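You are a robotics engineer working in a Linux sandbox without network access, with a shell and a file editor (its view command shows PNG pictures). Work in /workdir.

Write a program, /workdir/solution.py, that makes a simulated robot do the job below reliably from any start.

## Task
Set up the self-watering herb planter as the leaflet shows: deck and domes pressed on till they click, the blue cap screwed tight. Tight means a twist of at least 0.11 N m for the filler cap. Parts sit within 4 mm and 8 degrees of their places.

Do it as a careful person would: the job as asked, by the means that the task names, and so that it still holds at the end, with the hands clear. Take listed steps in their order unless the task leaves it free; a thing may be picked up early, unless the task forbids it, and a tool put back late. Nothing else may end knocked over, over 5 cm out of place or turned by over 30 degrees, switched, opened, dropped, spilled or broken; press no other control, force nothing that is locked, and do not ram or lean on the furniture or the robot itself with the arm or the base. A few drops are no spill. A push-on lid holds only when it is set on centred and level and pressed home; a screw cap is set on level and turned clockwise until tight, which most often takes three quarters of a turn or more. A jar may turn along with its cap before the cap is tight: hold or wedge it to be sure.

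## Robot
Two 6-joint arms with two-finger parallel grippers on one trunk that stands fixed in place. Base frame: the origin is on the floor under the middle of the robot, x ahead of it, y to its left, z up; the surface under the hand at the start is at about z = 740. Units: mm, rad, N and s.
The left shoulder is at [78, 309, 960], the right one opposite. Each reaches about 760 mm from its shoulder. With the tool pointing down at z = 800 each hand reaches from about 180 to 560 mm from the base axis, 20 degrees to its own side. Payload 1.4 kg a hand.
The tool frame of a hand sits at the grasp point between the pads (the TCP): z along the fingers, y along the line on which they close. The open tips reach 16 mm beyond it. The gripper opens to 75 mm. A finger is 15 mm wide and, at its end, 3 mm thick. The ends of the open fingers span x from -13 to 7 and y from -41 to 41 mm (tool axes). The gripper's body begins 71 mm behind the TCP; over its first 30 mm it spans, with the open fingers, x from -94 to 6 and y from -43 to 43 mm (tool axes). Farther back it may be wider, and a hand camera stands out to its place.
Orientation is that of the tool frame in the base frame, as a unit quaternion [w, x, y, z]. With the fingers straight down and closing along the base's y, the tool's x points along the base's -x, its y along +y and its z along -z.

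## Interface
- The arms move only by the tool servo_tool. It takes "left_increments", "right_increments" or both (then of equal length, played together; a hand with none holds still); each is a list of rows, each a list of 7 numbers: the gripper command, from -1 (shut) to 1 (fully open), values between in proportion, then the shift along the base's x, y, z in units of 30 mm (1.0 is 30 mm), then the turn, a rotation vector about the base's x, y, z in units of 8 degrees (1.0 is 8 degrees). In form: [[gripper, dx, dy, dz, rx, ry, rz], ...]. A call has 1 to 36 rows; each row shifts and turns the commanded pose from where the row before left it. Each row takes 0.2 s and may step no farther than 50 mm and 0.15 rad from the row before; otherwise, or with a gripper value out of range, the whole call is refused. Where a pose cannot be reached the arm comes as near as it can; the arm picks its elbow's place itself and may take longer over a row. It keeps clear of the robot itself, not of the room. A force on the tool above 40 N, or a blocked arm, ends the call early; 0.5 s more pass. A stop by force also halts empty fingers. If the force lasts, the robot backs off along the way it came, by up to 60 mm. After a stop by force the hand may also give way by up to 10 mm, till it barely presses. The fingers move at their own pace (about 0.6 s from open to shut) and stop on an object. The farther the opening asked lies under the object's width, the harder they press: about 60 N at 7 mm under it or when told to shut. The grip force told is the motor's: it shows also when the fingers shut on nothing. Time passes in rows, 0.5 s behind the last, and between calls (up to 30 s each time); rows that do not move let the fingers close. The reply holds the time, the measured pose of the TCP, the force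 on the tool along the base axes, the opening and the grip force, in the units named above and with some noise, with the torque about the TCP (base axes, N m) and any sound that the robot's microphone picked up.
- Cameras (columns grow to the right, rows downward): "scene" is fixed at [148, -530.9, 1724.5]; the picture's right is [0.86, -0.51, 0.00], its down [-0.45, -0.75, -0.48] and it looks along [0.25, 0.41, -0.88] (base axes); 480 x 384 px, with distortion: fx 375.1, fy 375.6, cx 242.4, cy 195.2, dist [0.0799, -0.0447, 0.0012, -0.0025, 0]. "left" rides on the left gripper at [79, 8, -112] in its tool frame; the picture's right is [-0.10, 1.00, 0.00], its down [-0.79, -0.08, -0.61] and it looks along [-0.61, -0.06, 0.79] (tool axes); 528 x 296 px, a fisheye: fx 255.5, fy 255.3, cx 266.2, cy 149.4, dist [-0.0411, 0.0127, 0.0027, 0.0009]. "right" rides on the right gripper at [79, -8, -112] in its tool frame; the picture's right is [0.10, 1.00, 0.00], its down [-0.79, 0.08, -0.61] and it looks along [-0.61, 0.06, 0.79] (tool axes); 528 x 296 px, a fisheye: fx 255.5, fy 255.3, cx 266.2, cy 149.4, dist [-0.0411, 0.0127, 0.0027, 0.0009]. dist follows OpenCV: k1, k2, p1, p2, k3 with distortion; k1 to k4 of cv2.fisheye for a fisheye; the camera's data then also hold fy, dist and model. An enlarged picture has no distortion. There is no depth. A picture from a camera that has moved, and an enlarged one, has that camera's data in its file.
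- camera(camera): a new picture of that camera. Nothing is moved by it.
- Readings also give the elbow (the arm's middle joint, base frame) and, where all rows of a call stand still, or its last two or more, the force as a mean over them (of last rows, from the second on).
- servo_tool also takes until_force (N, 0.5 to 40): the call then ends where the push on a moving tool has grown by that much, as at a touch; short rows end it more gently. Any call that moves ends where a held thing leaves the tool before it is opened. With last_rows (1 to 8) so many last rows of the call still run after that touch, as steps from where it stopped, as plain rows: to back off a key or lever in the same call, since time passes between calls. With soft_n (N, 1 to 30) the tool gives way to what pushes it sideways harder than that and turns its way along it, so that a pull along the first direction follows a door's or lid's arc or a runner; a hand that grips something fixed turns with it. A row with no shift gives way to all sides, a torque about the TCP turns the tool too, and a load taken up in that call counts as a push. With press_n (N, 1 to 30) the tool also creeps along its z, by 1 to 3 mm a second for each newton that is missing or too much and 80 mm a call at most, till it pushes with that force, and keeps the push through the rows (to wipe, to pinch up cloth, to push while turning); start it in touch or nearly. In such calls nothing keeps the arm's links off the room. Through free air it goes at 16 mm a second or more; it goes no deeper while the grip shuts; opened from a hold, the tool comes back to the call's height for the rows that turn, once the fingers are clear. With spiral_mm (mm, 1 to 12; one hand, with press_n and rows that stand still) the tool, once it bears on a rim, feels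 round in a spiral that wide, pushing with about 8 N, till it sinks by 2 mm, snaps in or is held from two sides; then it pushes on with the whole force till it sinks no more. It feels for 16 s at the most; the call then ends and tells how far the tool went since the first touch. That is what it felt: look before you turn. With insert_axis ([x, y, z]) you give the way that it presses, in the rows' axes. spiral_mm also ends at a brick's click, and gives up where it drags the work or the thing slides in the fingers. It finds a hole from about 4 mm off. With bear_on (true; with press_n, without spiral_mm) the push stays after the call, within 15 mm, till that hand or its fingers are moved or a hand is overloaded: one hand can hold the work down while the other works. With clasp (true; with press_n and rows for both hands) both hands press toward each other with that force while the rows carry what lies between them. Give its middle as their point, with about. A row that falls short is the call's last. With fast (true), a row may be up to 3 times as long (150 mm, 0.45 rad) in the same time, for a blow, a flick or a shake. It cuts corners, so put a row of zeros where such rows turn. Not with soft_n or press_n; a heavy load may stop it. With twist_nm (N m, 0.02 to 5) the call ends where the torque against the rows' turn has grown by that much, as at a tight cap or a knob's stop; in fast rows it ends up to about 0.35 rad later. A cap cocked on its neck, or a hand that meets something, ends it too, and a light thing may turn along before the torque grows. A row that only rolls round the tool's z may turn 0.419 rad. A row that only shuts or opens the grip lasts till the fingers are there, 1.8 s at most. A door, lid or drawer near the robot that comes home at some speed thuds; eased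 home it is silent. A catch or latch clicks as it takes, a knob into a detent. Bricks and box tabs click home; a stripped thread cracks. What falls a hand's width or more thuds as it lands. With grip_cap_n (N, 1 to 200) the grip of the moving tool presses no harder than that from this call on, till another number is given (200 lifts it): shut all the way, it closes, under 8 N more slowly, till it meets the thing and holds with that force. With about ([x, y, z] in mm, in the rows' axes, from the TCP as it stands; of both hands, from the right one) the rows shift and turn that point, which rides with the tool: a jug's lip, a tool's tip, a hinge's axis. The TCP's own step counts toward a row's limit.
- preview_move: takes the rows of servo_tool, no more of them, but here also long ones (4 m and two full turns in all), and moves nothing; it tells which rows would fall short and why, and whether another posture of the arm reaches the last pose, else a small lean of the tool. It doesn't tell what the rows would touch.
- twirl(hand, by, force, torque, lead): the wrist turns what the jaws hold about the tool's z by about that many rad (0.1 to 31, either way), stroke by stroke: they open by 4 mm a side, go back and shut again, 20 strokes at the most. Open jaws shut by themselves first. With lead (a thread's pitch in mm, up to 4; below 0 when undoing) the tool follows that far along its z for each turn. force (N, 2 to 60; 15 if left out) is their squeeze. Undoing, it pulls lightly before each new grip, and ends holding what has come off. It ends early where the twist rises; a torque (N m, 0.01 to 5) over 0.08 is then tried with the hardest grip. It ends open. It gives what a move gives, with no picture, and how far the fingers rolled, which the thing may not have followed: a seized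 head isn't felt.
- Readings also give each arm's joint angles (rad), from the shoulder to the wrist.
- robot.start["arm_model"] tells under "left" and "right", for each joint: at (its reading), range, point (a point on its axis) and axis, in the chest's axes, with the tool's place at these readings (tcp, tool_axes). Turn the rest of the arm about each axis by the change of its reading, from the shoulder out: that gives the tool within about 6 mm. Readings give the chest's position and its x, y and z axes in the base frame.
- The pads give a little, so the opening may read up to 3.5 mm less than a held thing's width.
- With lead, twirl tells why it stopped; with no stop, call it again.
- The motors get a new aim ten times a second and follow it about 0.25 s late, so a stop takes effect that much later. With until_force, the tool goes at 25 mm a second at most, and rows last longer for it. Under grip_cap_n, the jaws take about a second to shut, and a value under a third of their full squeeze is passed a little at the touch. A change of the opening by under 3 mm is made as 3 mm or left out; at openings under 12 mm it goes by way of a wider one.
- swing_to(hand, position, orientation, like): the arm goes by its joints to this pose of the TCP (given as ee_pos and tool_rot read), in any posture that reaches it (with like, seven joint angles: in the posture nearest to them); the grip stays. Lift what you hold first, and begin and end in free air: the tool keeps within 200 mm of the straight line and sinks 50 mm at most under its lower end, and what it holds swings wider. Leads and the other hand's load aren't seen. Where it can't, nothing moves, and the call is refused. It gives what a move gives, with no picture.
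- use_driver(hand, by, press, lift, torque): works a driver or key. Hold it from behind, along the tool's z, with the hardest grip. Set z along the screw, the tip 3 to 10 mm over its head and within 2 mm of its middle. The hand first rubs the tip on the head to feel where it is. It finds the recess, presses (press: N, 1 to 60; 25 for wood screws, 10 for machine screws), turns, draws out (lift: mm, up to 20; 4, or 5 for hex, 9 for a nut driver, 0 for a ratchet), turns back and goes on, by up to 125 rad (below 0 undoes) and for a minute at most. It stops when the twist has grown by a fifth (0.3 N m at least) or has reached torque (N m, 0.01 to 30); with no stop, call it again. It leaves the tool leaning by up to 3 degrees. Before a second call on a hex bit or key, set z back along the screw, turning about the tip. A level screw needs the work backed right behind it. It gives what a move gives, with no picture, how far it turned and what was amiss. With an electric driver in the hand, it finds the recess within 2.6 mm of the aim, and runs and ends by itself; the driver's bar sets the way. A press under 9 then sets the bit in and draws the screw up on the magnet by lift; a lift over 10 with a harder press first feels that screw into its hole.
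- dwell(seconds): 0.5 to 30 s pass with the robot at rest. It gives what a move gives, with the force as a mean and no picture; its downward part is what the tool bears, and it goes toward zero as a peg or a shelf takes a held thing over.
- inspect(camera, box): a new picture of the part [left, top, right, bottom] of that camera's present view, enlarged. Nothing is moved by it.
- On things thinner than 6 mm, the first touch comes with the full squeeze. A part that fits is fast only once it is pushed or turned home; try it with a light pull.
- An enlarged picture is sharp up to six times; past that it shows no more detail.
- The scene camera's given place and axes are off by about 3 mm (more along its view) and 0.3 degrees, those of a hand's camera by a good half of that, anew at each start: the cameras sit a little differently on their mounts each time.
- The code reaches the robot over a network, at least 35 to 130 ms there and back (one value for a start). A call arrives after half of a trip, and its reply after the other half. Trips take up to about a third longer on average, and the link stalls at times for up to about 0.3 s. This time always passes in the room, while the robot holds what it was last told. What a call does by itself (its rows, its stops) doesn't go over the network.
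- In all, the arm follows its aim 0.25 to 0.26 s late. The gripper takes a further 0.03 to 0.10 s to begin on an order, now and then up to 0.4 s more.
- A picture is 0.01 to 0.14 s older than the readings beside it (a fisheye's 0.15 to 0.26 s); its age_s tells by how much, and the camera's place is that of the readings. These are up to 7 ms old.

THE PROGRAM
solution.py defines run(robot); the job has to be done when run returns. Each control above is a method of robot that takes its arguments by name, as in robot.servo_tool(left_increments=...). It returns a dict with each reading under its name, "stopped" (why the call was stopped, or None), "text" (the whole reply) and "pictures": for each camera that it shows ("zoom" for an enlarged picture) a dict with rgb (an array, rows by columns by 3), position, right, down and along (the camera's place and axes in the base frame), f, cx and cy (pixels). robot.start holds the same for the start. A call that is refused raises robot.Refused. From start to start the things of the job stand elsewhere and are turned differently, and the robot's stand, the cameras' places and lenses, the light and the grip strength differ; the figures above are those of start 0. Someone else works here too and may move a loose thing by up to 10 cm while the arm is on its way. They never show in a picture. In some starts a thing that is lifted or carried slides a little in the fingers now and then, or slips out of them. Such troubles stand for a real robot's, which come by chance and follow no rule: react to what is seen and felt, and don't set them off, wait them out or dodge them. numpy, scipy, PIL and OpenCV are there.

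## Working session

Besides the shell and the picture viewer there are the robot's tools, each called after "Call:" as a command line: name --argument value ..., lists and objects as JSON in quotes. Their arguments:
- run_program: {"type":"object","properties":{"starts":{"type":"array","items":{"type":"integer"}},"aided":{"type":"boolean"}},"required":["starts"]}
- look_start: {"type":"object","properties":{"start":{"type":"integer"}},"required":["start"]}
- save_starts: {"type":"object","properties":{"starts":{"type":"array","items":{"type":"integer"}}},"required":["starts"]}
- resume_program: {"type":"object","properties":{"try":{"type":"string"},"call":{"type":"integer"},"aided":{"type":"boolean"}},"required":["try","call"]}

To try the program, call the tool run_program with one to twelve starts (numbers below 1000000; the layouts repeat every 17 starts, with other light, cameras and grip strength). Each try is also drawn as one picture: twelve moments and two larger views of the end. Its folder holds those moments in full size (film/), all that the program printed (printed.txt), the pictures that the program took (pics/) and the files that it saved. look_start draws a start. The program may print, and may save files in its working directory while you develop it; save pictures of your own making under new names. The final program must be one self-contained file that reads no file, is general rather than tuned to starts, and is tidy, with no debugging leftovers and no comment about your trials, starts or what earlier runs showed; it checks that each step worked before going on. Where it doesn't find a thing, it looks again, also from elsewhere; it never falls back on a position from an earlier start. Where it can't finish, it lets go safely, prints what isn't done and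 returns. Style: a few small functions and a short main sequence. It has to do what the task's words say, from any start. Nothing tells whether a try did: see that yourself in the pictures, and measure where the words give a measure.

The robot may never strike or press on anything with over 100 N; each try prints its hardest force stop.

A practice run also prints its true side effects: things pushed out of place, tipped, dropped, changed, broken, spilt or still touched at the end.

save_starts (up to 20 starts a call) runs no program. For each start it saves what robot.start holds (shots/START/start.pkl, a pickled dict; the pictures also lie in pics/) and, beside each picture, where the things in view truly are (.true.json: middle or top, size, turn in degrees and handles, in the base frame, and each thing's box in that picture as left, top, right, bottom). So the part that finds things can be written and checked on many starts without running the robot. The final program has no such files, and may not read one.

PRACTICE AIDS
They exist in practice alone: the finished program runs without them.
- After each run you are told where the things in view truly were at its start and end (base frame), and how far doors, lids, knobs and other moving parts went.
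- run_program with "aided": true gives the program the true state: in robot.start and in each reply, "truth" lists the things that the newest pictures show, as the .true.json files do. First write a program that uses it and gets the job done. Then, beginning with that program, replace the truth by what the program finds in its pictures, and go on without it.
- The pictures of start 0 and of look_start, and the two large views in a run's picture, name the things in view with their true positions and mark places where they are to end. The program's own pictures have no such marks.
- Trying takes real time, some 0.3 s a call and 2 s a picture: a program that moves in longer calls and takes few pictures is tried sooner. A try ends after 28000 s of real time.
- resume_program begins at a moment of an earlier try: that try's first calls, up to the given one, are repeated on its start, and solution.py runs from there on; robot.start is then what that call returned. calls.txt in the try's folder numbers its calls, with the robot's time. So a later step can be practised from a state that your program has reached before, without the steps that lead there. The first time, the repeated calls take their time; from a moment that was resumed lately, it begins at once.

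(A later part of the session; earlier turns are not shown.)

```bash
cd /workdir && ls . src dev runs | head -100 && cat build.sh && wc -l src/*.py dev/*.py && cat src/a_base.py src/b_shapes.py
```

```text
.:
all.png
build.sh
dev
m.png
mont.py
pics
runs
shots
solution.py
src
start0

dev:
dbg.py
geo.py
kin0.py
off.py
p10.py
p11.py
p12.py
p8.py
p9.py
pbase.py
sh.py
trace.py
x0.py
x1.py
x2.py

runs:
002_start1
003_start1
004_start0
004_start10
004_start11
004_start13
004_start16
004_start17
004_start18
004_start2
004_start3
004_start4
004_start5
004_start7
005_start1
006_start1
007_start1
007_start2
007_start22
008_start1
008_start20
008_start39
009_start0
009_start1
010_start1
010_start18
011_start0
011_start10
011_start19
011_start22
011_start26
011_start28
011_start3
011_start32
011_start7
012_start0
013_start0
013_start11
013_start3

src:
a_base.py
b_shapes.py
c_vision.py
d_arm.py
e_find.py
f_parts.py
g_plan.py
h_bench.py
i_handle.py
z_main.py
#!/bin/sh
# usage: build.sh [probe]   (dev build)
cd /workdir; if [ -n "$1" ]; then cat src/[a-y]*.py dev/trace.py dev/$1.py > solution.py; else cat src/*.py dev/trace.py > solution.py; fi; python -c "import solution"
   80 src/a_base.py
  155 src/b_shapes.py
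  221 src/c_vision.py
  206 src/d_arm.py
  130 src/e_find.py
   73 src/f_parts.py
  205 src/g_plan.py
  143 src/h_bench.py
  160 src/i_handle.py
   23 src/z_main.py
   14 dev/dbg.py
   76 dev/geo.py
   26 dev/kin0.py
   34 dev/off.py
   41 dev/p10.py
   20 dev/p11.py
   17 dev/p12.py
   49 dev/p8.py
   18 dev/p9.py
   27 dev/pbase.py
    9 dev/sh.py
   23 dev/trace.py
   25 dev/x0.py
   18 dev/x1.py
   13 dev/x2.py
 1806 total
"""Sets up the self-watering herb planter in the order of its leaflet.

The scene camera tells roughly where the parts are. Every grasp and every fit is then steered by the
hand's own camera, by matching outlines of the parts' known shapes, since the arms' readings are off.
Poses are 4 x 4 matrices; a part's origin is the middle of its underside. Units: mm, rad, N.
"""
from functools import cache, cached_property

import cv2
import numpy as np
from scipy.optimize import least_squares
from scipy.spatial import ConvexHull
from scipy.spatial.transform import Rotation

TABLE = 740.0
UP = np.array([0.0, 0.0, 1.0])
HANDS = ("left", "right")
norm, inv, rad = np.linalg.norm, np.linalg.inv, np.radians


class Trouble(Exception):
    """A step did not work out."""


class Dropped(Trouble):
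    """A part is no longer in the hand."""


# ---------------------------------------------------------------- poses

def turn(vector):
    return cv2.Rodrigues(np.asarray(vector, float))[0]


def turn_vector(matrix):
    return Rotation.from_matrix(matrix).as_rotvec()


def pose(position=(0, 0, 0), axes=None, yaw=0.0):
    result = np.eye(4)
    result[:3, :3] = turn(UP * yaw) if axes is None else axes
    result[:3, 3] = position
    return result


def nudge(six):
    return pose(six[:3], turn(six[3:]))


def apply(frame, points):
    return np.asarray(points, float) @ frame[:3, :3].T + frame[:3, 3]


def gap(a, b):
    """Shift and turn, in the outer axes, that lead from pose a to pose b."""
    return np.r_[b[:3, 3] - a[:3, 3], turn_vector(b[:3, :3] @ a[:3, :3].T)]


def raised(frame, height):
    return pose(UP * height) @ frame


def yaw_of(frame):
    return np.arctan2(frame[1, 0], frame[0, 0])


def lean(a, b):
    """Angle between the z axes of two poses."""
    return np.arccos(np.clip(a[:3, 2] @ b[:3, 2], -1, 1))


def wrap(angle):
    return (angle + np.pi) % (2 * np.pi) - np.pi


def tool_pose(position, heading, tilt):
    """Fingers that point down, lean toward the heading by tilt, and close on a level line."""
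    return pose(position, turn(UP * heading) @ turn([0, -tilt, 0]) @ np.diag([-1.0, 1, -1]))


# ---------------------------------------------------------------- shapes

class Solid:
    """A convex piece of a part."""

    def __init__(self, points, colour=None):
        hull = ConvexHull(points)
        self.colour, self.points = colour, hull.points[hull.vertices]
        self.planes = np.unique(hull.equations.round(5), axis=0)
        edges = [(np.delete(face, k), i, j) for i, face in enumerate(hull.simplices)
                 for k, j in enumerate(hull.neighbors[i])
                 if i < j and hull.equations[i, :3] @ hull.equations[j, :3] < 0.99999]
        self.ends = hull.points[np.array([edge[0] for edge in edges])]
        self.sides = hull.equations[np.array([edge[1:] for edge in edges])]
        self.middle = (self.points.min(0) + self.points.max(0)) / 2
        self.radius = norm(self.points - self.middle, axis=1).max()

    def outline(self, eye, spacing):
        """Points, tangents and outward directions along the outline seen from eye."""
        facing = self.sides @ np.r_[eye, 1] > 0
        chosen = facing[:, 0] != facing[:, 1]
        start, run = self.ends[chosen, 0], self.ends[chosen, 1] - self.ends[chosen, 0]
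        length = norm(run, axis=1)
        total = np.r_[0, np.cumsum(length)]
        along = np.arange(spacing / 2, total[-1], spacing)
        k = np.searchsorted(total, along) - 1
        points = start[k] + run[k] * ((along - total[k]) / length[k])[:, None]
        return points, run[k] / length[k, None], self.sides[chosen][k, :, :3].sum(1)

    def hides(self, eye, points, margin=0.0, reach=1.0):
        """Which rays from eye meet the piece before they have gone reach times the way to the points."""
        rays = points - eye
        near = norm(np.cross(self.middle - eye, rays), axis=1) < (self.radius + abs(margin) * 2) * norm(rays, axis=1)
        rate = rays[near] @ self.planes[:, :3].T
        rate[np.abs(rate) < 1e-9] = 1e-9
        cut = (margin - self.planes @ np.r_[eye, 1]) / rate
        enter = np.where(rate < 0, cut, 0).max(1, initial=0)
        near[near] = enter < np.where(rate > 0, cut, reach).min(1, initial=reach)
        return near


def circle(x, y, z, radius, count=48):
    angle = np.arange(count) * 2 * np.pi / count
    return np.c_[x + radius * np.cos(angle), y + radius * np.sin(angle), np.full(count, z)]


def lathe(profile, colour=None, x=0.0, y=0.0):
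    return Solid(np.vstack([circle(x, y, z, radius) for z, radius in profile]), colour)


def block(xs, ys, zs, colour=None):
    return Solid([(x, y, z) for x in xs for y in ys for z in zs], colour)


def slab(profile, colour):
    """The planter's rounded oblong, drawn in by an inset at each height."""
    return Solid(np.vstack([circle(x * 144, y * 54, z, 6 - inset, 16) for z, inset in profile
                            for x in (-1, 1) for y in (-1, 1)]), colour)


def rim(points, colour, dark_inside=True, half=0):
    """A level edge within a part, anticlockwise, with a darker side: a hole or a socket's top.

    Of a hole, half picks what is near the eye (1) or far from it (-1)."""
    following = np.roll(points, -1, axis=0)
    tangents = (following - points) / norm(following - points, axis=1)[:, None]
    return (points + following) / 2, tangents, np.cross(tangents, UP) * (-1 if dark_inside else 1), colour, half


def oblong(x, y, z, a, b):
    corners = np.array([(x - a, y - b, z), (x + a, y - b, z), (x + a, y + b, z), (x - a, y + b, z)])
    return np.vstack([np.linspace(corners[k], corners[(k + 1) % 4], 3 if k % 2 else 6, endpoint=False)
                      for k in range(4)])


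class Shape:
    """Solids give the outline; rims lie within it and may be hidden by the walls; covers hide other things."""

    def __init__(self, solids, rims=(), walls=(), covers=None, round_=True):
        self.solids, self.rims, self.walls, self.round = list(solids), list(rims), list(walls), round_
        self.covers = covers or self.solids
        self.points = np.vstack([solid.points for solid in self.solids])
        self.height = self.points[:, 2].max()
        self.radius = norm(self.points[:, :2], axis=1).max()


CUP_X, CUP_Y, SLOT_Y = (-100.0, -30.0, 40.0), 8.0, -44.0
FLOAT_XY, NECK_XY, FIN_XY = (110.0, -28.0), (110.0, 22.0), (5.0, 50.0)
FLOOR, RIM, DECK_TOP = 6.0, 65.0, 12.0
DECK_Z = RIM - 9.0
TOP = DECK_Z + DECK_TOP


def trough_body():
    return slab([(0, 5.9), (0.8, 3), (3, 0.8), (6, 0), (RIM - 1.5, 0), (RIM - 0.4, 0.4), (RIM, 1.5)], "trough")


def trough_shape():
    sockets = [(x, CUP_Y, FLOOR + 14, 5.25, 9.5) for x in CUP_X] + [(*FLOAT_XY, FLOOR + 22, 9.6, 14)]
    rims = [rim(circle(x, y, z - 1.5, inner, 24), "trough") for x, y, z, inner, _ in sockets]
    rims += [rim(circle(x, y, z, outer, 32), "trough", False) for x, y, z, _, outer in sockets]
    walls = [block((-150, 150), (s * 56, s * 61), (0, RIM + 1)) for s in (-1, 1)]
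    walls += [block((s * 146, s * 151), (-60, 60), (0, RIM + 1)) for s in (-1, 1)]
    covers = walls + [lathe([(0, outer), (z, outer)], None, x, y) for x, y, z, _, outer in sockets]
    return Shape([trough_body()], rims, walls, covers, round_=False)


def deck_shape(z=0.0, more=()):
    top = z + DECK_TOP
    fin = Solid([(FIN_XY[0] + x * (35 - a), FIN_XY[1] + y * (4 - b), top + h) for x in (-1, 1) for y in (-1, 1)
                 for h, a, b in ((0, 0, 1), (0, 1, 0), (21, 0, 1), (21, 1, 0), (22, 1, 1))], "deck")
    fittings = [fin, lathe([(top, 13), (top + 12, 13)], "deck", *NECK_XY)]
    fittings += [block((x - 10.4, x + 10.4), (SLOT_Y - 6.9, SLOT_Y + 6.9), (top, top + 14), "deck") for x in CUP_X]
    rims = [rim(oblong(x, SLOT_Y, top + 12.7, 6.4, 2.9), "deck") for x in CUP_X]
    rims += [rim(circle(*NECK_XY, top + 12, 8.9, 24), "deck")]
    rims += [rim(circle(x, CUP_Y, top - 1.5 + 1.3 * half, 20.5, 40), "deck", half=half) for x in CUP_X for half in (1, -1)]
    return Shape([slab([(top - 3, 0), (top, 0)], "deck"), *fittings, *more], rims, [fin], round_=False)


def marker_shape(colour):
    stem = Solid([(x * (6 - c), y * (2.5 - c), z) for x in (-1, 1) for y in (-1, 1)
                  for z, c in ((0, 0.8), (0.8, 0), (25, 0))], colour)
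    return Shape([block((-18, 18), (-2.5, 2.5), (24, 44), colour), stem], round_=False)


MARKERS = ("basil", "thyme", "mint")
SHAPES = {
    "trough": trough_shape(),
    "deck": deck_shape(),
    "planter": deck_shape(DECK_Z, [trough_body()]),
    "wick": Shape([lathe([(0, 4.2), (0.8, 5), (39.2, 5), (40, 4.2)], "wick")]),
    "float": Shape([lathe([(0, 8), (1, 9), (16, 9), (17, 8)], "float"),
                    lathe([(16, 3), (81.3, 3), (82, 2.3)], "float")]),
    "cup": Shape([lathe([(0, 18.3), (1, 19.2), (29, 19.2)], "cup"), lathe([(28, 25), (31, 25)], "cup"),
                  lathe([(30, 20), (42, 20), (43, 19.2)], "cup")]),
    "pellet": Shape([lathe([(0, 15.2), (0.8, 16), (47, 16)], "pellet")]),
    "dome": Shape([lathe([(0, 24), (36, 24), (40, 23), (43.5, 20), (45, 15)], "dome")]),
    "cap": Shape([lathe([(0, 16), (14, 16), (15, 15)], "cap")]),
    **{name: marker_shape(name) for name in MARKERS},
}

# Cross sections of a finger: place along the tool's z, its back edge in x, its thickness.
FINGER = ((16, -7, 3), (0, -19, 6), (-14, -31, 11), (-30, -48, 22), (-42, -70, 31), (-62, -94, 32))
FINGER_PIECES = [Solid([(x, y, z) for z, back, thick in pair for x in (6.5, back) for y in (0, thick)])
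                 for pair in zip(FINGER, FINGER[1:])]
PALM = block((-94, 6), (-46, 46), (-105, -60))


def gripper_pieces(tool, opening):
    """The solids of a gripper, each with its pose."""
    mirror = np.diag([1.0, -1, 1, 1])
    return [(PALM, tool)] + [(piece, tool @ side @ pose((0, opening / 2, 0)))
                             for side in (np.eye(4), mirror) for piece in FINGER_PIECES]
```

```bash
cd /workdir && cat src/c_vision.py
```

```text
# ---------------------------------------------------------------- seeing

WOOD = np.array([0.22, -0.45])
# Each colour as ranges of log(red / green), log(blue / green) and log(green), all taken against the table's.
COLOURS = {
    "trough": ((-0.75, -0.24), (-0.12, 0.42), (-1.9, 0.6)),
    "deck": ((-0.30, -0.08), (0.22, 0.58), (-0.35, 1.2)),
    "wick": ((0.17, 0.58), (-0.18, 0.25), (-1.3, 0.25)),
    "float": ((0.62, 3.0), (-0.3, 0.9), (-3.0, 0.1)),
    "cup": ((-0.5, -0.09), (0.24, 0.8), (-4.0, -0.72)),
    "pellet": ((-0.11, 0.28), (0.10, 0.45), (-2.4, -0.55)),
    "dome": ((-0.42, -0.06), (0.08, 0.6), (-0.5, 0.45)),
    "cap": ((-1.6, -0.45), (0.72, 2.0), (-2.4, 0.2)),
    "basil": ((-1.8, -0.36), (-0.6, 0.16), (-1.2, 0.4)),
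    "thyme": ((-0.08, 0.7), (0.58, 1.9), (-2.0, 0.1)),
    "mint": ((-0.2, 0.15), (-2.6, -0.45), (-0.6, 0.7)),
    "wood": ((-0.09, 0.12), (-0.25, 0.14), (-1.1, 0.6)),
    "finger": ((-0.45, 0.0), (0.15, 0.8), (-4.0, -0.55)),
}


def tones(rgb):
    log = np.log(rgb + 4)
    return np.stack([log[..., 0] - log[..., 1], log[..., 2] - log[..., 1], log[..., 1]], -1)


def sample(image, pixels):
    flat = pixels.reshape(-1, 2).astype(np.float32)
    rows = np.resize(flat, (len(flat) // 256 + 1, 256, 2))
    values = cv2.remap(image, rows, None, cv2.INTER_LINEAR, borderMode=cv2.BORDER_REPLICATE)
    return values.reshape(-1, *image.shape[2:])[:len(flat)].reshape(pixels.shape[:-1] + image.shape[2:])


def camera_pose(picture):
    axes = np.array([picture["right"], picture["down"], picture["along"]], float).T
    return pose(picture["position"], Rotation.from_matrix(axes).as_matrix())


def project(lens, points):
    """Pixels of points that are given in the camera's axes."""
    x, y, z = np.moveaxis(points, -1, 0)
    k = lens.get("dist")
    if lens.get("model") == "fisheye":
        off = np.hypot(x, y) + 1e-9
        angle = np.arctan2(off, z)
        scale = angle * np.polyval([k[3], k[2], k[1], k[0], 1], angle ** 2) / off
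    else:
        scale = 1 / np.maximum(z, 1.0)
        if k is not None:
            scale = scale * np.polyval([k[1], k[0], 1], np.minimum((x * x + y * y) * scale ** 2, 1.0))
    return np.stack([lens["cx"] + lens["f"] * x * scale, lens["cy"] + lens.get("fy", lens["f"]) * y * scale], -1)


def rays(lens, pixels):
    """Directions, in the camera's axes, of the lines of sight through pixels."""
    flat = (np.asarray(pixels, float) - (lens["cx"], lens["cy"])) / lens["f"]
    if lens.get("model") != "fisheye":
        return np.c_[flat, np.ones(len(flat))]
    seen = norm(flat, axis=1) + 1e-9
    angle = seen / (1 + lens["dist"][0] * seen ** 2 + lens["dist"][1] * seen ** 4)
    return np.c_[flat * (np.sin(angle) / seen)[:, None], np.cos(angle)]


class View:
    """A picture, with the table's tone in it to judge colours by."""

    def __init__(self, picture, wood=None, enlarged=False):
        self.lens = picture
        self.rgb = cv2.GaussianBlur(picture["rgb"].astype(np.float32), (0, 0), 0.7)
        self.tones = tones(cv2.GaussianBlur(self.rgb, (0, 0), 0.7))
        self.size = np.array(self.rgb.shape[1::-1])
        self.masks, self.camera, self.hiders = {}, None, []
        tint = WOOD if wood is None else wood[:2]
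        flat = self.tones[::2, ::2].reshape(-1, 3)
        woody = flat[(np.abs(flat[:, :2] - tint) < (0.08, 0.14)).all(1) & (flat[:, 2] > 4)]
        if len(woody) > (0 if wood is None else 0.1 * len(flat)) and not enlarged:
            wood = np.r_[np.median(woody[:, :2], axis=0), np.percentile(woody[:, 2], 60)]
        self.wood = np.r_[WOOD, 4.8] if wood is None else wood

    def mask(self, colour):
        """How well each pixel has that colour, from 0 to 1."""
        if colour not in self.masks:
            low, high = np.array(COLOURS[colour]).T
            tone = self.tones - self.wood
            inside = np.minimum(tone - low, high - tone) / (0.06, 0.08, 0.2) + 0.5
            self.masks[colour] = np.clip(inside, 0, 1).prod(-1).astype(np.float32)
        return self.masks[colour]

    @cached_property
    def clear(self):
        """Which pixels are not covered by the hiders."""
        clear = np.ones(self.rgb.shape[:2], np.float32)
        for solid, frame in self.hiders:
            points = apply(frame, solid.outline(inv(frame)[:3, 3], 6.0)[0])
            if (points[:, 2] > 1).sum() > 2:
                pixels = np.clip(project(self.lens, points[points[:, 2] > 1]), -3000, 3000)
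                cv2.fillConvexPoly(clear, cv2.convexHull(pixels.astype(np.int32)), 0)
        return clear

    def shows(self, points, border=3):
        pixels = project(self.lens, points)
        return (points[:, 2] > 10) & (pixels > border).all(1) & (pixels < self.size - 1 - border).all(1)


def edge_points(view, shape, placed, hiders=(), step=5.0):
    """The visible edges of a shape whose pose in the camera's axes is placed.

    Gives points (in the shape's axes), their pixels, the image normals toward the outer or darker side,
    each point's colour and whether it lies on a rim. Hiders are solids with poses in the camera's axes."""
    eye = inv(placed)[:3, 3]
    distance = norm(shape.points - eye, axis=1).mean()
    spacing = np.clip(step * distance / view.lens["f"], shape.radius / 60, max(shape.radius / 8, 1.5))
    groups = []
    for solid in shape.solids:
        points, tangents, outward = solid.outline(eye, spacing)
        keep = view.shows(apply(placed, points))
        for other in shape.solids:
            if other is not solid:
                keep[keep] = ~other.hides(eye, points[keep], 0.3, 9.0 if other.colour == solid.colour else 0.98)
        groups.append((points[keep], tangents[keep], outward[keep], solid.colour, False))
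    for points, tangents, outward, colour, half in shape.rims:
        keep = view.shows(apply(placed, points)) & (eye[2] - points[:, 2] > 0.25 * norm(eye - points, axis=1))
        keep &= half * ((points - eye) * outward).sum(1) >= 0
        for wall in shape.walls:
            keep[keep] = ~wall.hides(eye, points[keep])
        groups.append((points[keep], tangents[keep], outward[keep], colour, True))
    points, tangents, outward = (np.vstack([group[k] for group in groups]) for k in range(3))
    colours, on_rim = (np.concatenate([np.full(len(group[0]), group[k]) for group in groups]) for k in (3, 4))
    keep = np.ones(len(points), bool)
    for solid, frame in hiders:
        local = inv(frame)
        keep[keep] = ~solid.hides(local[:3, 3], apply(local @ placed, points[keep]), 1.0)
    points = points[keep]
    pixels = project(view.lens, apply(placed, points))
    along, out = (project(view.lens, apply(placed, points + 0.1 * way[keep])) - pixels for way in (tangents, outward))
    normals = along[:, ::-1] * (1, -1) / (norm(along, axis=1)[:, None] + 1e-9)
    normals *= np.sign((normals * out).sum(1))[:, None]
    return points, pixels, normals, colours[keep], on_rim[keep]


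def edge_strength(view, pixels, normals, colours, on_rim, offsets):
    """How much the picture looks like each edge at offsets (half a pixel apart) along its normal."""
    spots = pixels[:, None] + offsets[None, :, None] * normals[:, None]
    value = np.sqrt(sample(view.rgb, spots) + 2)
    change = np.zeros(value.shape)
    change[:, 2:-2] = value[:, 4:] - value[:, :-4]
    own = np.zeros(value.shape[:2])
    for colour in set(colours):
        own[colours == colour] = sample(view.mask(colour), spots[colours == colour])
    inner = np.maximum(np.roll(own, 4, axis=1), np.roll(own, 7, axis=1))
    outer = np.minimum(np.roll(own, -5, axis=1), np.roll(own, -8, axis=1))
    slope = np.where(on_rim[:, None], np.maximum(-change.sum(2), 0) / 1.73, norm(change, axis=2))
    weight = np.where(on_rim[:, None], inner, inner * (1 - 0.85 * outer))
    weight[:, :8] = weight[:, -8:] = 0
    return slope, weight


def match_edges(view, shape, placed, hiders, span):
    """For each visible edge point the three likeliest places of the edge within span pixels."""
    points, pixels, normals, colours, on_rim = edge_points(view, shape, placed, hiders)
    if not len(points):
        return None
    offsets = np.arange(-np.ceil(span) - 4, np.ceil(span) + 4.1, 0.5)
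    slope, weight = edge_strength(view, pixels, normals, colours, on_rim, offsets)
    before, after = np.roll(slope, 1, axis=1), np.roll(slope, -1, axis=1)
    score = np.where((slope >= before) & (slope > after), weight * slope ** 2 / (slope ** 2 + 0.5 ** 2), 0)
    best = np.argsort(-score, axis=1)[:, :3]
    score, slope, before, after = (np.take_along_axis(v, best, 1) for v in (score, slope, before, after))
    places = offsets[best] + 0.25 * (after - before) / np.maximum(2 * slope - before - after, 1e-6)
    return view, points, normals, places + (pixels * normals).sum(1)[:, None], np.where(score > 0.12, score, 0)


def slide_onto(view, shape, placed, hiders, span):
    """Turns the line of sight by up to span pixels till the shape's outline lies on its colour."""
    _, pixels, normals, colours, on_rim = edge_points(view, shape, placed, hiders, 8.0)
    if (~on_rim).sum() < 8:
        return placed
    step = max(1.5, span / 20)
    grid = np.arange(-span, span + 0.1, step)
    shifts = np.stack(np.meshgrid(grid, grid), -1).reshape(-1, 2)
    score = -0.1 * (~on_rim).sum() * (norm(shifts, axis=1) / span) ** 2
    for colour in set(colours[~on_rim]):
        chosen = (colours == colour) & ~on_rim
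        mask = cv2.GaussianBlur(view.mask(colour), (0, 0), step / 2)
        for side in (1, -1):
            spots = (pixels - side * (1 + step) * normals)[chosen][:, None] + shifts
            score += side * sample(mask, spots).sum(0)
    lens, middle = view.lens, pixels.mean(0)
    old, new = (np.r_[(p - (lens["cx"], lens["cy"])) / lens["f"], 1] for p in (middle, middle + shifts[score.argmax()]))
    return pose(axes=turn(np.cross(old, new) / norm(old) / norm(new))) @ placed


def fit_shape(views, shape, guess, doubt, hiders=(), span=8.0, prior=None):
    """Fits a shape's pose (in the camera's axes) to the edges in pictures from one place.

    Doubt is how far (mm, rad, in the shape's own axes) the pose may lie from the prior, or else the guess.
    Gives the pose, the share of the edges that were found, and the pose's covariance."""
    placed, prior = guess.copy(), guess if prior is None else prior
    stiffness = np.diag(1 / np.asarray(doubt, float) ** 2)
    for width in np.geomspace(max(span, 3.0), 2.0, 5):
        matches = [m for m in (match_edges(view, shape, placed, hiders, width) for view in views) if m]
        if not matches:
            return guess, 0.0, inv(stiffness)
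        for scale in np.geomspace(width / 1.5, max(width / 4, 0.6), 4):
            rows, misses, weights = [], [], []
            for view, points, normals, places, scores in matches:
                def across(frame):
                    return (project(view.lens, apply(frame, points)) * normals).sum(1)
                now = across(placed)
                rows.append(np.stack([(across(placed @ nudge(d)) - now) / 1e-4 for d in np.eye(6) * 1e-4], 1))
                miss = places - now[:, None]
                weight = scores / (1 + (miss / scale) ** 2) ** 2
                best = weight.argmax(1)[:, None]
                misses.append(np.take_along_axis(miss, best, 1)[:, 0])
                weights.append(np.take_along_axis(weight, best, 1)[:, 0])
            rows, misses, weights = np.vstack(rows), np.concatenate(misses), np.concatenate(weights)
            trust = weights / max(scale, 1.0) ** 2
            information = rows.T @ (rows * trust[:, None]) + stiffness
            pull = rows.T @ (misses * trust) + stiffness @ gap(np.eye(4), inv(placed) @ prior)
            placed = placed @ nudge(np.linalg.solve(information, pull))
    return placed, ((weights > 0) & (np.abs(misses) < 1.5)).sum() / max(len(misses), 20), inv(information)
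```

```bash
cd /workdir && cat src/d_arm.py
```

```text
# ---------------------------------------------------------------- arms

UPPER_ARM, FOREARM, WRIST_LINK = 264.05, np.array([-59.9, 245.0]), 74.0
WRIST_TO_TCP = np.array([43.9, 0.0, 166.3])
LOW = np.array([-2.5, -1.45, 0.12, -1.47, -1.45, -1.98])
HIGH = np.array([2.5, 1.98, 2.95, 1.47, 1.45, 1.98])
STIFFNESS = np.array([80.0, 80, 80, 10, 10, 10])
FRICTION = np.array([6, 28, 17, 15, 15, 16]) / 1000
PLAY = np.array([2.5, 0.5, 0.5, 2.5, 1.5, 0]) / 1000
OPEN = 75.0


def spin(axis, angles):
    """Poses that are turned about the x, y or z axis by each of the angles."""
    frames = np.tile(np.eye(4), np.shape(angles) + (1, 1))
    i, j = (axis + 1) % 3, (axis + 2) % 3
    frames[..., i, i] = frames[..., j, j] = np.cos(angles)
    frames[..., j, i] = np.sin(angles)
    frames[..., i, j] = -frames[..., j, i]
    return frames


LINKS = ((2, (0, 0, 0)), (1, (20, 0, 0)), (1, (0, 0, UPPER_ARM)), (1, (FOREARM[0], 0, FOREARM[1])),
         (0, (0, 0, WRIST_LINK)), (2, (0, 0, 0)))


def chain(base, joints):
    """The poses of the six joints and of the tool."""
    frames = [base]
    for k, (axis, shift) in enumerate(LINKS):
        frames.append(frames[-1] @ pose(shift) @ spin(axis, joints[..., k]))
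    return frames[1:] + [frames[-1] @ pose(WRIST_TO_TCP)]


def jacobian(base, joints):
    *frames, tool = chain(base, joints)
    axes = np.array([frame[:3, axis] for frame, (axis, _) in zip(frames, LINKS)])
    return np.vstack([np.cross(axes, tool[:3, 3] - np.array(frames)[:, :3, 3]).T, axes.T])


def solve_joints(base, tools):
    """Joint angles for tool poses, elbow up; not a number where the arm is too short."""
    tools = inv(base) @ tools
    wrist = tools[..., :3, 3] - tools[..., :3, :3] @ WRIST_TO_TCP
    first = np.arctan2(wrist[..., 1], wrist[..., 0])
    local = spin(2, -first) @ tools
    pitch = np.arctan2(local[..., 0, 2], local[..., 2, 2]) % (2 * np.pi)
    out = np.hypot(wrist[..., 0], wrist[..., 1]) - 20 - WRIST_LINK * np.sin(pitch)
    up = wrist[..., 2] - WRIST_LINK * np.cos(pitch)
    length = norm(FOREARM)
    cosine = (out ** 2 + up ** 2 - UPPER_ARM ** 2 - length ** 2) / (2 * UPPER_ARM * length)
    bend = np.arccos(np.where(np.abs(cosine) <= 1, cosine, np.nan))
    second = np.arctan2(out, up) - np.arctan2(length * np.sin(bend), UPPER_ARM + length * np.cos(bend))
    third = bend - np.arctan2(*FOREARM)
    return np.stack([first, second, third, pitch - second - third, -np.arcsin(np.clip(local[..., 1, 2], -1, 1)),
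                     np.arctan2(local[..., 1, 0], local[..., 1, 1])], -1)


def eased(count):
    """Shares of a way, row by row, that start softly and end more softly."""
    speed = np.minimum(np.minimum(np.arange(1, count + 1) / 2, np.arange(count, 0, -1) / 4), 1)
    return np.cumsum(speed) / speed.sum()


class Arm:
    """One arm, steered in its joints so that their friction can be allowed for.

    Joint angles and poses are the true ones as far as they are known: the readings plus learned offsets."""

    def __init__(self, robot, side):
        self.robot, self.side = robot, side
        self.inward = 1 if side == "right" else -1
        self.base = self.true_base = pose((60, -300 * self.inward, 960))
        self.offsets, self.slack, self.bias = np.zeros(6), np.zeros(6), np.zeros(6)
        self.friction, self.opening_asked, self.sounds = FRICTION.copy(), OPEN, ""
        self.read(robot.start)
        self.aim = self.as_read(self.reading)
        self.lens = robot.start["pictures"][side]
        self.mount = self.seen_mount = inv(self.aim) @ camera_pose(self.lens)

    def as_read(self, joints):
        return chain(self.base, joints)[-1]

    def forward(self, joints):
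        return chain(self.true_base, joints)[-1]

    def solve(self, tools):
        """Joint angles for tool poses; not a number where they are out of reach."""
        joints = solve_joints(self.true_base, tools)
        fine = ((joints - self.offsets > LOW) & (joints - self.offsets < HIGH)).all(-1, keepdims=True)
        return np.where(fine, joints, np.nan)

    def around(self, bearing, radius, height, heading=0.0, tilt=0.0):
        """A tool pose told from the shoulder, in degrees that count toward the other arm."""
        bearing, heading = rad(bearing) * self.inward, rad(bearing + heading) * self.inward
        place = self.base[:2, 3] + radius * np.array([np.cos(bearing), np.sin(bearing)])
        return tool_pose((*place, height), heading, rad(tilt))

    @property
    def joints(self):
        return self.reading + self.offsets - self.slack

    @property
    def place(self):
        return self.forward(self.joints)

    @property
    def camera(self):
        return self.place @ self.mount

    def read(self, reply):
        joints = np.delete(reply[self.side + "_joint angles"], 2) - (0, 0, 0, 0, np.pi / 2, 0)
        joints *= (self.inward, 1, 1, 1, self.inward, self.inward)
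        rates = jacobian(self.base, joints)[:3]
        miss = reply[self.side + "_ee_pos"] - self.as_read(joints)[:3, 3]
        self.reading = joints + rates.T @ np.linalg.solve(rates @ rates.T + np.eye(3) * 200 ** 2, miss)
        self.opening, self.reply = reply[self.side + "_opening"], reply

    def send(self, commands, **options):
        """Plays joint commands, one a row; tells whether all of them ran."""
        rows, grip = [], self.opening_asked / OPEN * 2 - 1
        for target in self.as_read(np.array(commands)) if len(commands) else [self.aim]:
            step = gap(self.aim, target)
            parts = int(np.ceil(max(norm(step[:3]) / 49, norm(step[3:]) / 0.148, 1)))
            rows += [[grip, *(step / parts / np.repeat([30, rad(8)], 3)).tolist()]] * parts
            self.aim = target
        for batch in np.array_split(rows, (len(rows) + 35) // 36):
            self.read(self.robot.servo_tool(**{self.side + "_increments": batch.tolist()}, **options))
            text = self.reply["text"]
            trace("sent", self, len(batch))  # DEV
            self.sounds += " ".join(line for line in text.lower().splitlines() if "sound" in line or "heard" in line)
            if "now the measured one" in text:
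                self.aim = self.as_read(self.reading)
                return False
            if self.reply["stopped"] or "out of reach" in text:
                self.rest()
                return False
        return True

    def rest(self):
        """Sets the command to where the arm is."""
        self.aim = self.as_read(self.reading)
        x, y, z, w = Rotation.from_matrix(self.aim[:3, :3]).as_quat()
        try:
            self.read(self.robot.swing_to(hand=self.side, position=self.aim[:3, 3].tolist(), orientation=[w, x, y, z]))
        except self.robot.Refused:
            pass

    def follow(self, path, speeds=40.0, push=0.0, free=True, least=6, **options):
        """Goes through joint angles at speeds in mm a row, and ends pushing down with a force."""
        path = np.vstack([self.joints, path])
        tools = self.forward(path)
        steps = np.array([gap(a, b) for a, b in zip(tools, tools[1:])])
        effort = np.maximum(norm(steps[:, :3], axis=1), norm(steps[:, 3:], axis=1) * 330) / speeds
        effort = np.r_[0, np.cumsum(np.maximum(effort, np.abs(np.diff(path, axis=0)).max(1) / 0.2) + 1e-6)]
        times = eased(max(least, int(effort[-1] + 3))) * effort[-1]
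        course = np.vstack([path[:1], np.stack([np.interp(times, effort, joint) for joint in path.T], 1)])
        way, mark, slack, commands = np.zeros(6), path[0], self.slack, []
        for k, joints in enumerate(course):
            ahead = course[min(k + (3 if k == 0 else 1), len(course) - 1)] - mark
            moving = (np.abs(ahead) > 0.0015) | (ahead * way > 0)
            way, mark = np.where(moving, np.sign(ahead), way), np.where(moving, joints, mark)
            slack = np.where(way == 0, slack, way * PLAY)
            commands.append(joints - self.offsets + slack + self.bias + way * self.friction)
        load = jacobian(self.base, path[-1])[2] * -push / 1000 / STIFFNESS
        relaxed = commands[-1] - way * self.friction
        ending = [commands[-1] + load / 2, commands[-1] + load, commands[-1] + load] if push else [commands[-1], relaxed]
        self.slack = slack
        done = self.send([(commands[0] + self.reading + self.bias) / 2, *commands, *ending], **options)
        trace("follow", self, path, way, free and done and not push)  # DEV
        if done and free and not push:
            telling = np.abs(course[-1] - course[-6:][0]) > 0.008
            miss = np.clip(path[-1] - self.joints, -0.02, 0.02) * telling
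            self.bias += 0.35 * miss
            self.friction = np.clip(self.friction + 0.15 * miss * way, FRICTION * 0.5, FRICTION * 2)
        return done

    def line(self, *tools, start=None):
        """Joint angles along straight ways from pose to pose."""
        frames = []
        for a, b in zip((self.place if start is None else start, *tools), tools):
            step = gap(a, b)
            count = int(max(norm(step[:3]) / 10, norm(step[3:]) / 0.05)) + 1
            frames += [pose(a[:3, 3] + step[:3] * u, turn(step[3:] * u) @ a[:3, :3])
                       for u in np.linspace(0, 1, count + 1)[1:]]
        return self.solve(np.array(frames))

    def glide(self, *tools, speed=12.0, **options):
        path = self.line(*tools)
        if np.isnan(path[-1]).any():
            raise Trouble(f"the {self.side} arm does not reach")
        return self.follow(path[~np.isnan(path).any(1)], speed, **options)

    def trim(self, shift, axes):
        """Moves the fingertips a little by the wrist alone, which has the least friction; axes tell what counts."""
        rates = axes @ jacobian(self.true_base, self.joints)[:3, 3:5]
        return self.follow([self.joints + np.r_[0, 0, 0, np.linalg.solve(rates, axes @ shift), 0]], least=3, free=False)

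    def relax(self):
        self.send([self.reading + self.bias])

    def grip(self, opening, force=200):
        self.opening_asked = float(np.clip(opening, 0, OPEN))
        self.send([], grip_cap_n=force)
```

```bash
cd /workdir && cat src/e_find.py src/f_parts.py
```

```text
# ---------------------------------------------------------------- finding

FINGERTIPS = Shape([Solid(piece.points * (1, side, 1) + (0, side * OPEN / 2, 0), "finger")
                    for piece in FINGER_PIECES[:2] for side in (1, -1)])
FINGER_BIAS = np.array([0.0, 0.0, -2.0])
ANYWHERE = (40, 40, 40, 0.12, 0.12, 0.2)


def on_level(view, camera, pixels, height):
    """Where the lines of sight through pixels meet a level plane."""
    ways = rays(view.lens, pixels) @ camera[:3, :3].T
    return camera[:3, 3] + ways * ((height - camera[2, 3]) / np.minimum(ways[:, 2], -1e-3))[:, None]


def in_workspace(points):
    return (points[..., 0] > 170) & (points[..., 0] < 860) & (np.abs(points[..., 1] - 70) < 680)


def patches(view, colour, least):
    """The pixels of each patch of that colour, largest first."""
    mask = cv2.morphologyEx((view.mask(colour) > 0.5).astype(np.uint8), cv2.MORPH_OPEN, np.ones((2, 2), np.uint8))
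    _, labels, stats, _ = cv2.connectedComponentsWithStats(mask)
    order = 1 + np.argsort(-stats[1:, cv2.CC_STAT_AREA])[:20]
    return [np.argwhere(labels == k)[:, ::-1] for k in order if stats[k, cv2.CC_STAT_AREA] >= least]


def best_fit(views, shape, guesses, doubt, hiders, span=10.0, slide=0.0):
    """The best of the fits that begin at several poses, each also slid onto the shape's colour."""
    fits = []
    for guess in guesses:
        starts = [guess] + ([slide_onto(views[0], shape, guess, hiders, slide)] if slide else [])
        fits += [fit_shape(views, shape, start, doubt, hiders, span, guess) for start in starts]
    return max(fits, key=lambda fit: fit[1], default=(np.eye(4), 0.0, None))


def oblong_guesses(view, camera, kind):
    """Poses that a trough or a deck may have, going by the patches of its colour."""
    guesses = []
    for pixels in patches(view, kind, 1500)[:3]:
        points = on_level(view, camera, pixels[::5], TABLE + (40 if kind == "trough" else DECK_TOP))
        middle, size, angle = cv2.minAreaRect(points[:, :2].astype(np.float32))
        if in_workspace(points).mean() > 0.95 and 170 < max(size) < 420 and 70 < min(size) < 230:
            yaw = rad(angle) + (size[0] < size[1]) * np.pi / 2
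            spare = max(300 - max(size), 0) / 2
            guesses += [pose((*middle, TABLE), yaw=yaw) @ pose((shift, 0, 0), yaw=end)
                        for shift in ((-spare, spare) if spare > 15 else (0,)) for end in (0, np.pi)]
    return guesses


def calibrate(arms, sightings, places):
    """Fits the arms' errors, the cameras' mounts and the places of trough and deck to their sightings."""
    kinds = sorted(places)
    spread = np.tile([0.04] * 6 + [0.8] * 3 + [0.004] * 3 + [3, 0.015, 0.015], len(arms))
    by, joints, kind, seen, whitening = zip(*sightings)
    by, kind = [arms.index(arm) for arm in by], [kinds.index(name) for name in kind]

    def unpack(values):
        errors = values[:len(spread)].reshape(len(arms), -1)
        return (errors[:, :6], np.array([arm.seen_mount @ nudge(e[6:12]) for arm, e in zip(arms, errors)]),
                np.array([arm.base @ nudge(np.r_[0, 0, e[12:], 0]) for arm, e in zip(arms, errors)]),
                np.array([pose((x, y, TABLE), yaw=yaw) for x, y, yaw in values[len(spread):].reshape(-1, 3)]))

    def misses(values):
        offsets, mounts, bases, spots = unpack(values)
        off = inv(chain(bases[by], joints + offsets[by])[-1] @ mounts[by] @ seen) @ spots[kind]
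        off = np.einsum("nij,nj->ni", whitening, np.c_[off[:, :3, 3], turn_vector(off[:, :3, :3])])
        return np.r_[values[:len(spread)] / spread, off.ravel()]

    flat = np.ravel([(*places[name][:2, 3], yaw_of(places[name])) for name in kinds])
    found = least_squares(misses, np.r_[0 * spread, flat], x_scale="jac", loss="soft_l1", f_scale=3, max_nfev=25)
    *errors, spots = unpack(found.x)
    for arm, error in zip(arms, zip(*errors)):
        arm.offsets, arm.mount, arm.true_base = error
    trace("calibrated", found.fun[len(spread):].reshape(-1, 6), found.x[:len(spread)])  # DEV
    return dict(zip(kinds, spots))


HALF_TURN = pose(yaw=np.pi)


def own_fingers(mount, opening):
    """The gripper's solids in the axes of its camera."""
    return gripper_pieces(inv(mount), opening)


def find_mount(views, mount):
    """The camera's pose on the tool, from where the open fingers are seen."""
    fits = [fit_shape([view], FINGERTIPS, inv(mount), (3, 3, 3, 0.003, 0.003, 0.003))[0] for view in views]
    shift = np.median([(mount @ fit)[:3, 3] for fit in fits], axis=0)
    return pose(FINGER_BIAS - shift) @ mount


def sight_oblong(view, camera, hiders, kind, known):
    """Fits trough or deck in a picture; also tells how much better it fits this way round than the other."""
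    shape, fit = SHAPES[kind], (None, 0.0, None)
    if known is not None:
        fit = best_fit([view], shape, [inv(camera) @ known], ANYWHERE, hiders, 16, 50)
    if fit[1] < 0.75:
        guesses = [inv(camera) @ guess for guess in oblong_guesses(view, camera, kind)]
        fit = max(fit, best_fit([view], shape, guesses, ANYWHERE, hiders, 20), key=lambda fit: fit[1])
    if fit[1] < 0.5 or len(edge_points(view, shape, fit[0], hiders)[0]) < 70:
        return None
    fits = [fit_shape([view], shape, fit[0] @ end, ANYWHERE, hiders, 4) for end in (np.eye(4), HALF_TURN)]
    fits.sort(key=lambda fit: -fit[1])
    return (*fits[0], fits[0][1] - fits[1][1]) if fits[0][1] > 0.68 else None


def find_oblongs(arms, looks):
    """Poses of trough and deck from looks (arm, joint readings, view); calibrates the arms on the way."""
    places, votes, sightings = {}, {"trough": 0.0, "deck": 0.0}, []
    for arm in arms:
        arm.mount = arm.seen_mount
    for arm, joints, view in looks:
        camera, count = arm.forward(joints + arm.offsets) @ arm.mount, len(sightings)
        for kind in votes:
            known = places[kind] @ (HALF_TURN if votes[kind] < 0 else np.eye(4)) if kind in places else None
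            found = sight_oblong(view, camera, own_fingers(arm.mount, OPEN), kind, known)
            trace("sight", kind, found and found[1], found and found[3])  # DEV
            if found:
                seen, _, covariance, lead = found
                if places.setdefault(kind, camera @ seen)[:3, 0] @ (camera @ seen)[:3, 0] < 0:
                    seen, lead = seen @ HALF_TURN, -lead
                votes[kind] += lead
                noise = covariance + np.diag(np.square([1.0, 1.0, 1.0, 0.005, 0.005, 0.005]))
                sightings.append((arm, joints, kind, seen, np.linalg.cholesky(inv(noise)).T))
        if len(sightings) > count:
            places = calibrate(arms, sightings, places)
    return {kind: place @ HALF_TURN if votes[kind] < 0 else place for kind, place in places.items()}


CELL = 4.0
GRID = np.stack(np.meshgrid(np.arange(180, 880, CELL), np.arange(-560, 760, CELL), indexing="ij"), -1)
RACK_Z = 8.0
# What stands out of each part: from height, to height, least and greatest radius.
BULK = {"wick": (0, 40, 5, 5), "float": (0, 17, 9, 9), "cup": (0, 43, 19, 25), "pellet": (0, 47, 16, 16),
        "dome": (0, 43, 23, 24), "cap": (0, 15, 16, 16), **{name: (32, 52, 4, 18) for name in MARKERS}}


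def at_height(places, height):
    return np.concatenate([places, np.full(places.shape[:-1] + (1,), TABLE + height)], -1)


def seen_at(view, image, points):
    """A mask's values at points in the room; nothing where they are out of sight."""
    local = apply(inv(view.camera), points)
    pixels = project(view.lens, local)
    inside = (local[..., 2] > 10) & (pixels > 0).all(-1) & (pixels < view.size - 1).all(-1)
    return sample(image * view.clear, pixels) * inside


def table_top(views):
    """Which cells lie on the table."""
    wood = sum(seen_at(view, view.mask("wood"), at_height(GRID, 0)) for view in views) > 1.5
    _, labels, stats, _ = cv2.connectedComponentsWithStats(wood.astype(np.uint8))
    cells = np.argwhere(labels == 1 + stats[1:, cv2.CC_STAT_AREA].argmax())[:, ::-1].astype(np.int32)
    return cv2.fillConvexPoly(np.zeros(wood.shape, np.uint8), cv2.convexHull(cells), 1) > 0


def evidence(view, kind, floor=0.0):
    """For each cell of the table how much the view speaks for or against a part that stands there."""
    low, high, least, most = np.add(BULK[kind], (floor, floor, 0, 0))
    middles, mask = at_height(GRID, (low + high) / 2), view.mask(kind)
    distance = norm(middles - view.camera[:3, 3], axis=-1)
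    score = -seen_at(view, cv2.erode(view.mask("wood"), np.ones((5, 5))), middles)
    hit = seen_at(view, mask, middles) > 0.3
    away = (middles[hit] - view.camera[:3, 3]) * (1, 1, 0)
    away /= norm(away, axis=1)[:, None] + 1e-9
    ways = np.stack([away, -away, np.cross(away, UP), np.cross(UP, away)])
    rises = np.array([1, -1, 0, 0])[:, None, None] * UP * (high - low) / 2
    inner = seen_at(view, mask, middles[hit] + 0.65 * (rises + least * ways)).mean(0)
    around = middles[hit] + 1.1 * rises + (most + 2 + 3 * distance[hit, None] / view.lens["f"]) * ways
    score[hit] = (inner * (1 - seen_at(view, mask, around).mean(0))) ** 2 * (0.3 + 0.7 * seen_at(view, view.mask("wood"), around).max(0))
    return score * np.minimum(350 / distance, 1) ** 2


def peaks(score, apart, least=0.15):
    """The best cells of a score, each with its score, that lie apart."""
    score, found = cv2.GaussianBlur(score.astype(np.float32), (0, 0), 0.7), []
    while score.max() > least and len(found) < 8:
        place = GRID[np.unravel_index(score.argmax(), score.shape)]
        found.append((place, score.max()))
        score[norm(GRID - place, axis=-1) < apart] = 0
    return found


def find_leaflet(views):
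    """The pose of the middle of the leaflet's lower edge; its y axis points to the back."""
    points = at_height(GRID, 4)
    white = sum(seen_at(view, view.mask("deck"), points) for view in views)
    wood = sum(seen_at(view, view.mask("wood"), points) for view in views)
    paper = ((white - 3 * wood) / (white + 3 * wood + 0.5)).astype(np.float32)
    offsets = CELL * np.moveaxis(np.mgrid[-62:63, -62:63], 0, -1)
    found = []
    for yaw in rad(np.arange(-125, -54, 2.5)):
        x, y = np.moveaxis(offsets @ turn(UP * yaw)[:2, :2], -1, 0)
        pattern = 2.0 * ((np.abs(x) < 210) & (y > 0) & (y < 20)) - ((np.abs(x) < 235) & (np.abs(y) < 20))
        score = cv2.filter2D(paper, -1, pattern / np.abs(pattern).sum(), borderType=cv2.BORDER_CONSTANT)
        found.append((score.max(), yaw, *GRID[np.unravel_index(score.argmax(), score.shape)]))
    score, yaw, x, y = max(found)
    trace("leaflet", score)  # DEV
    return pose((x, y, TABLE), yaw=yaw)
```

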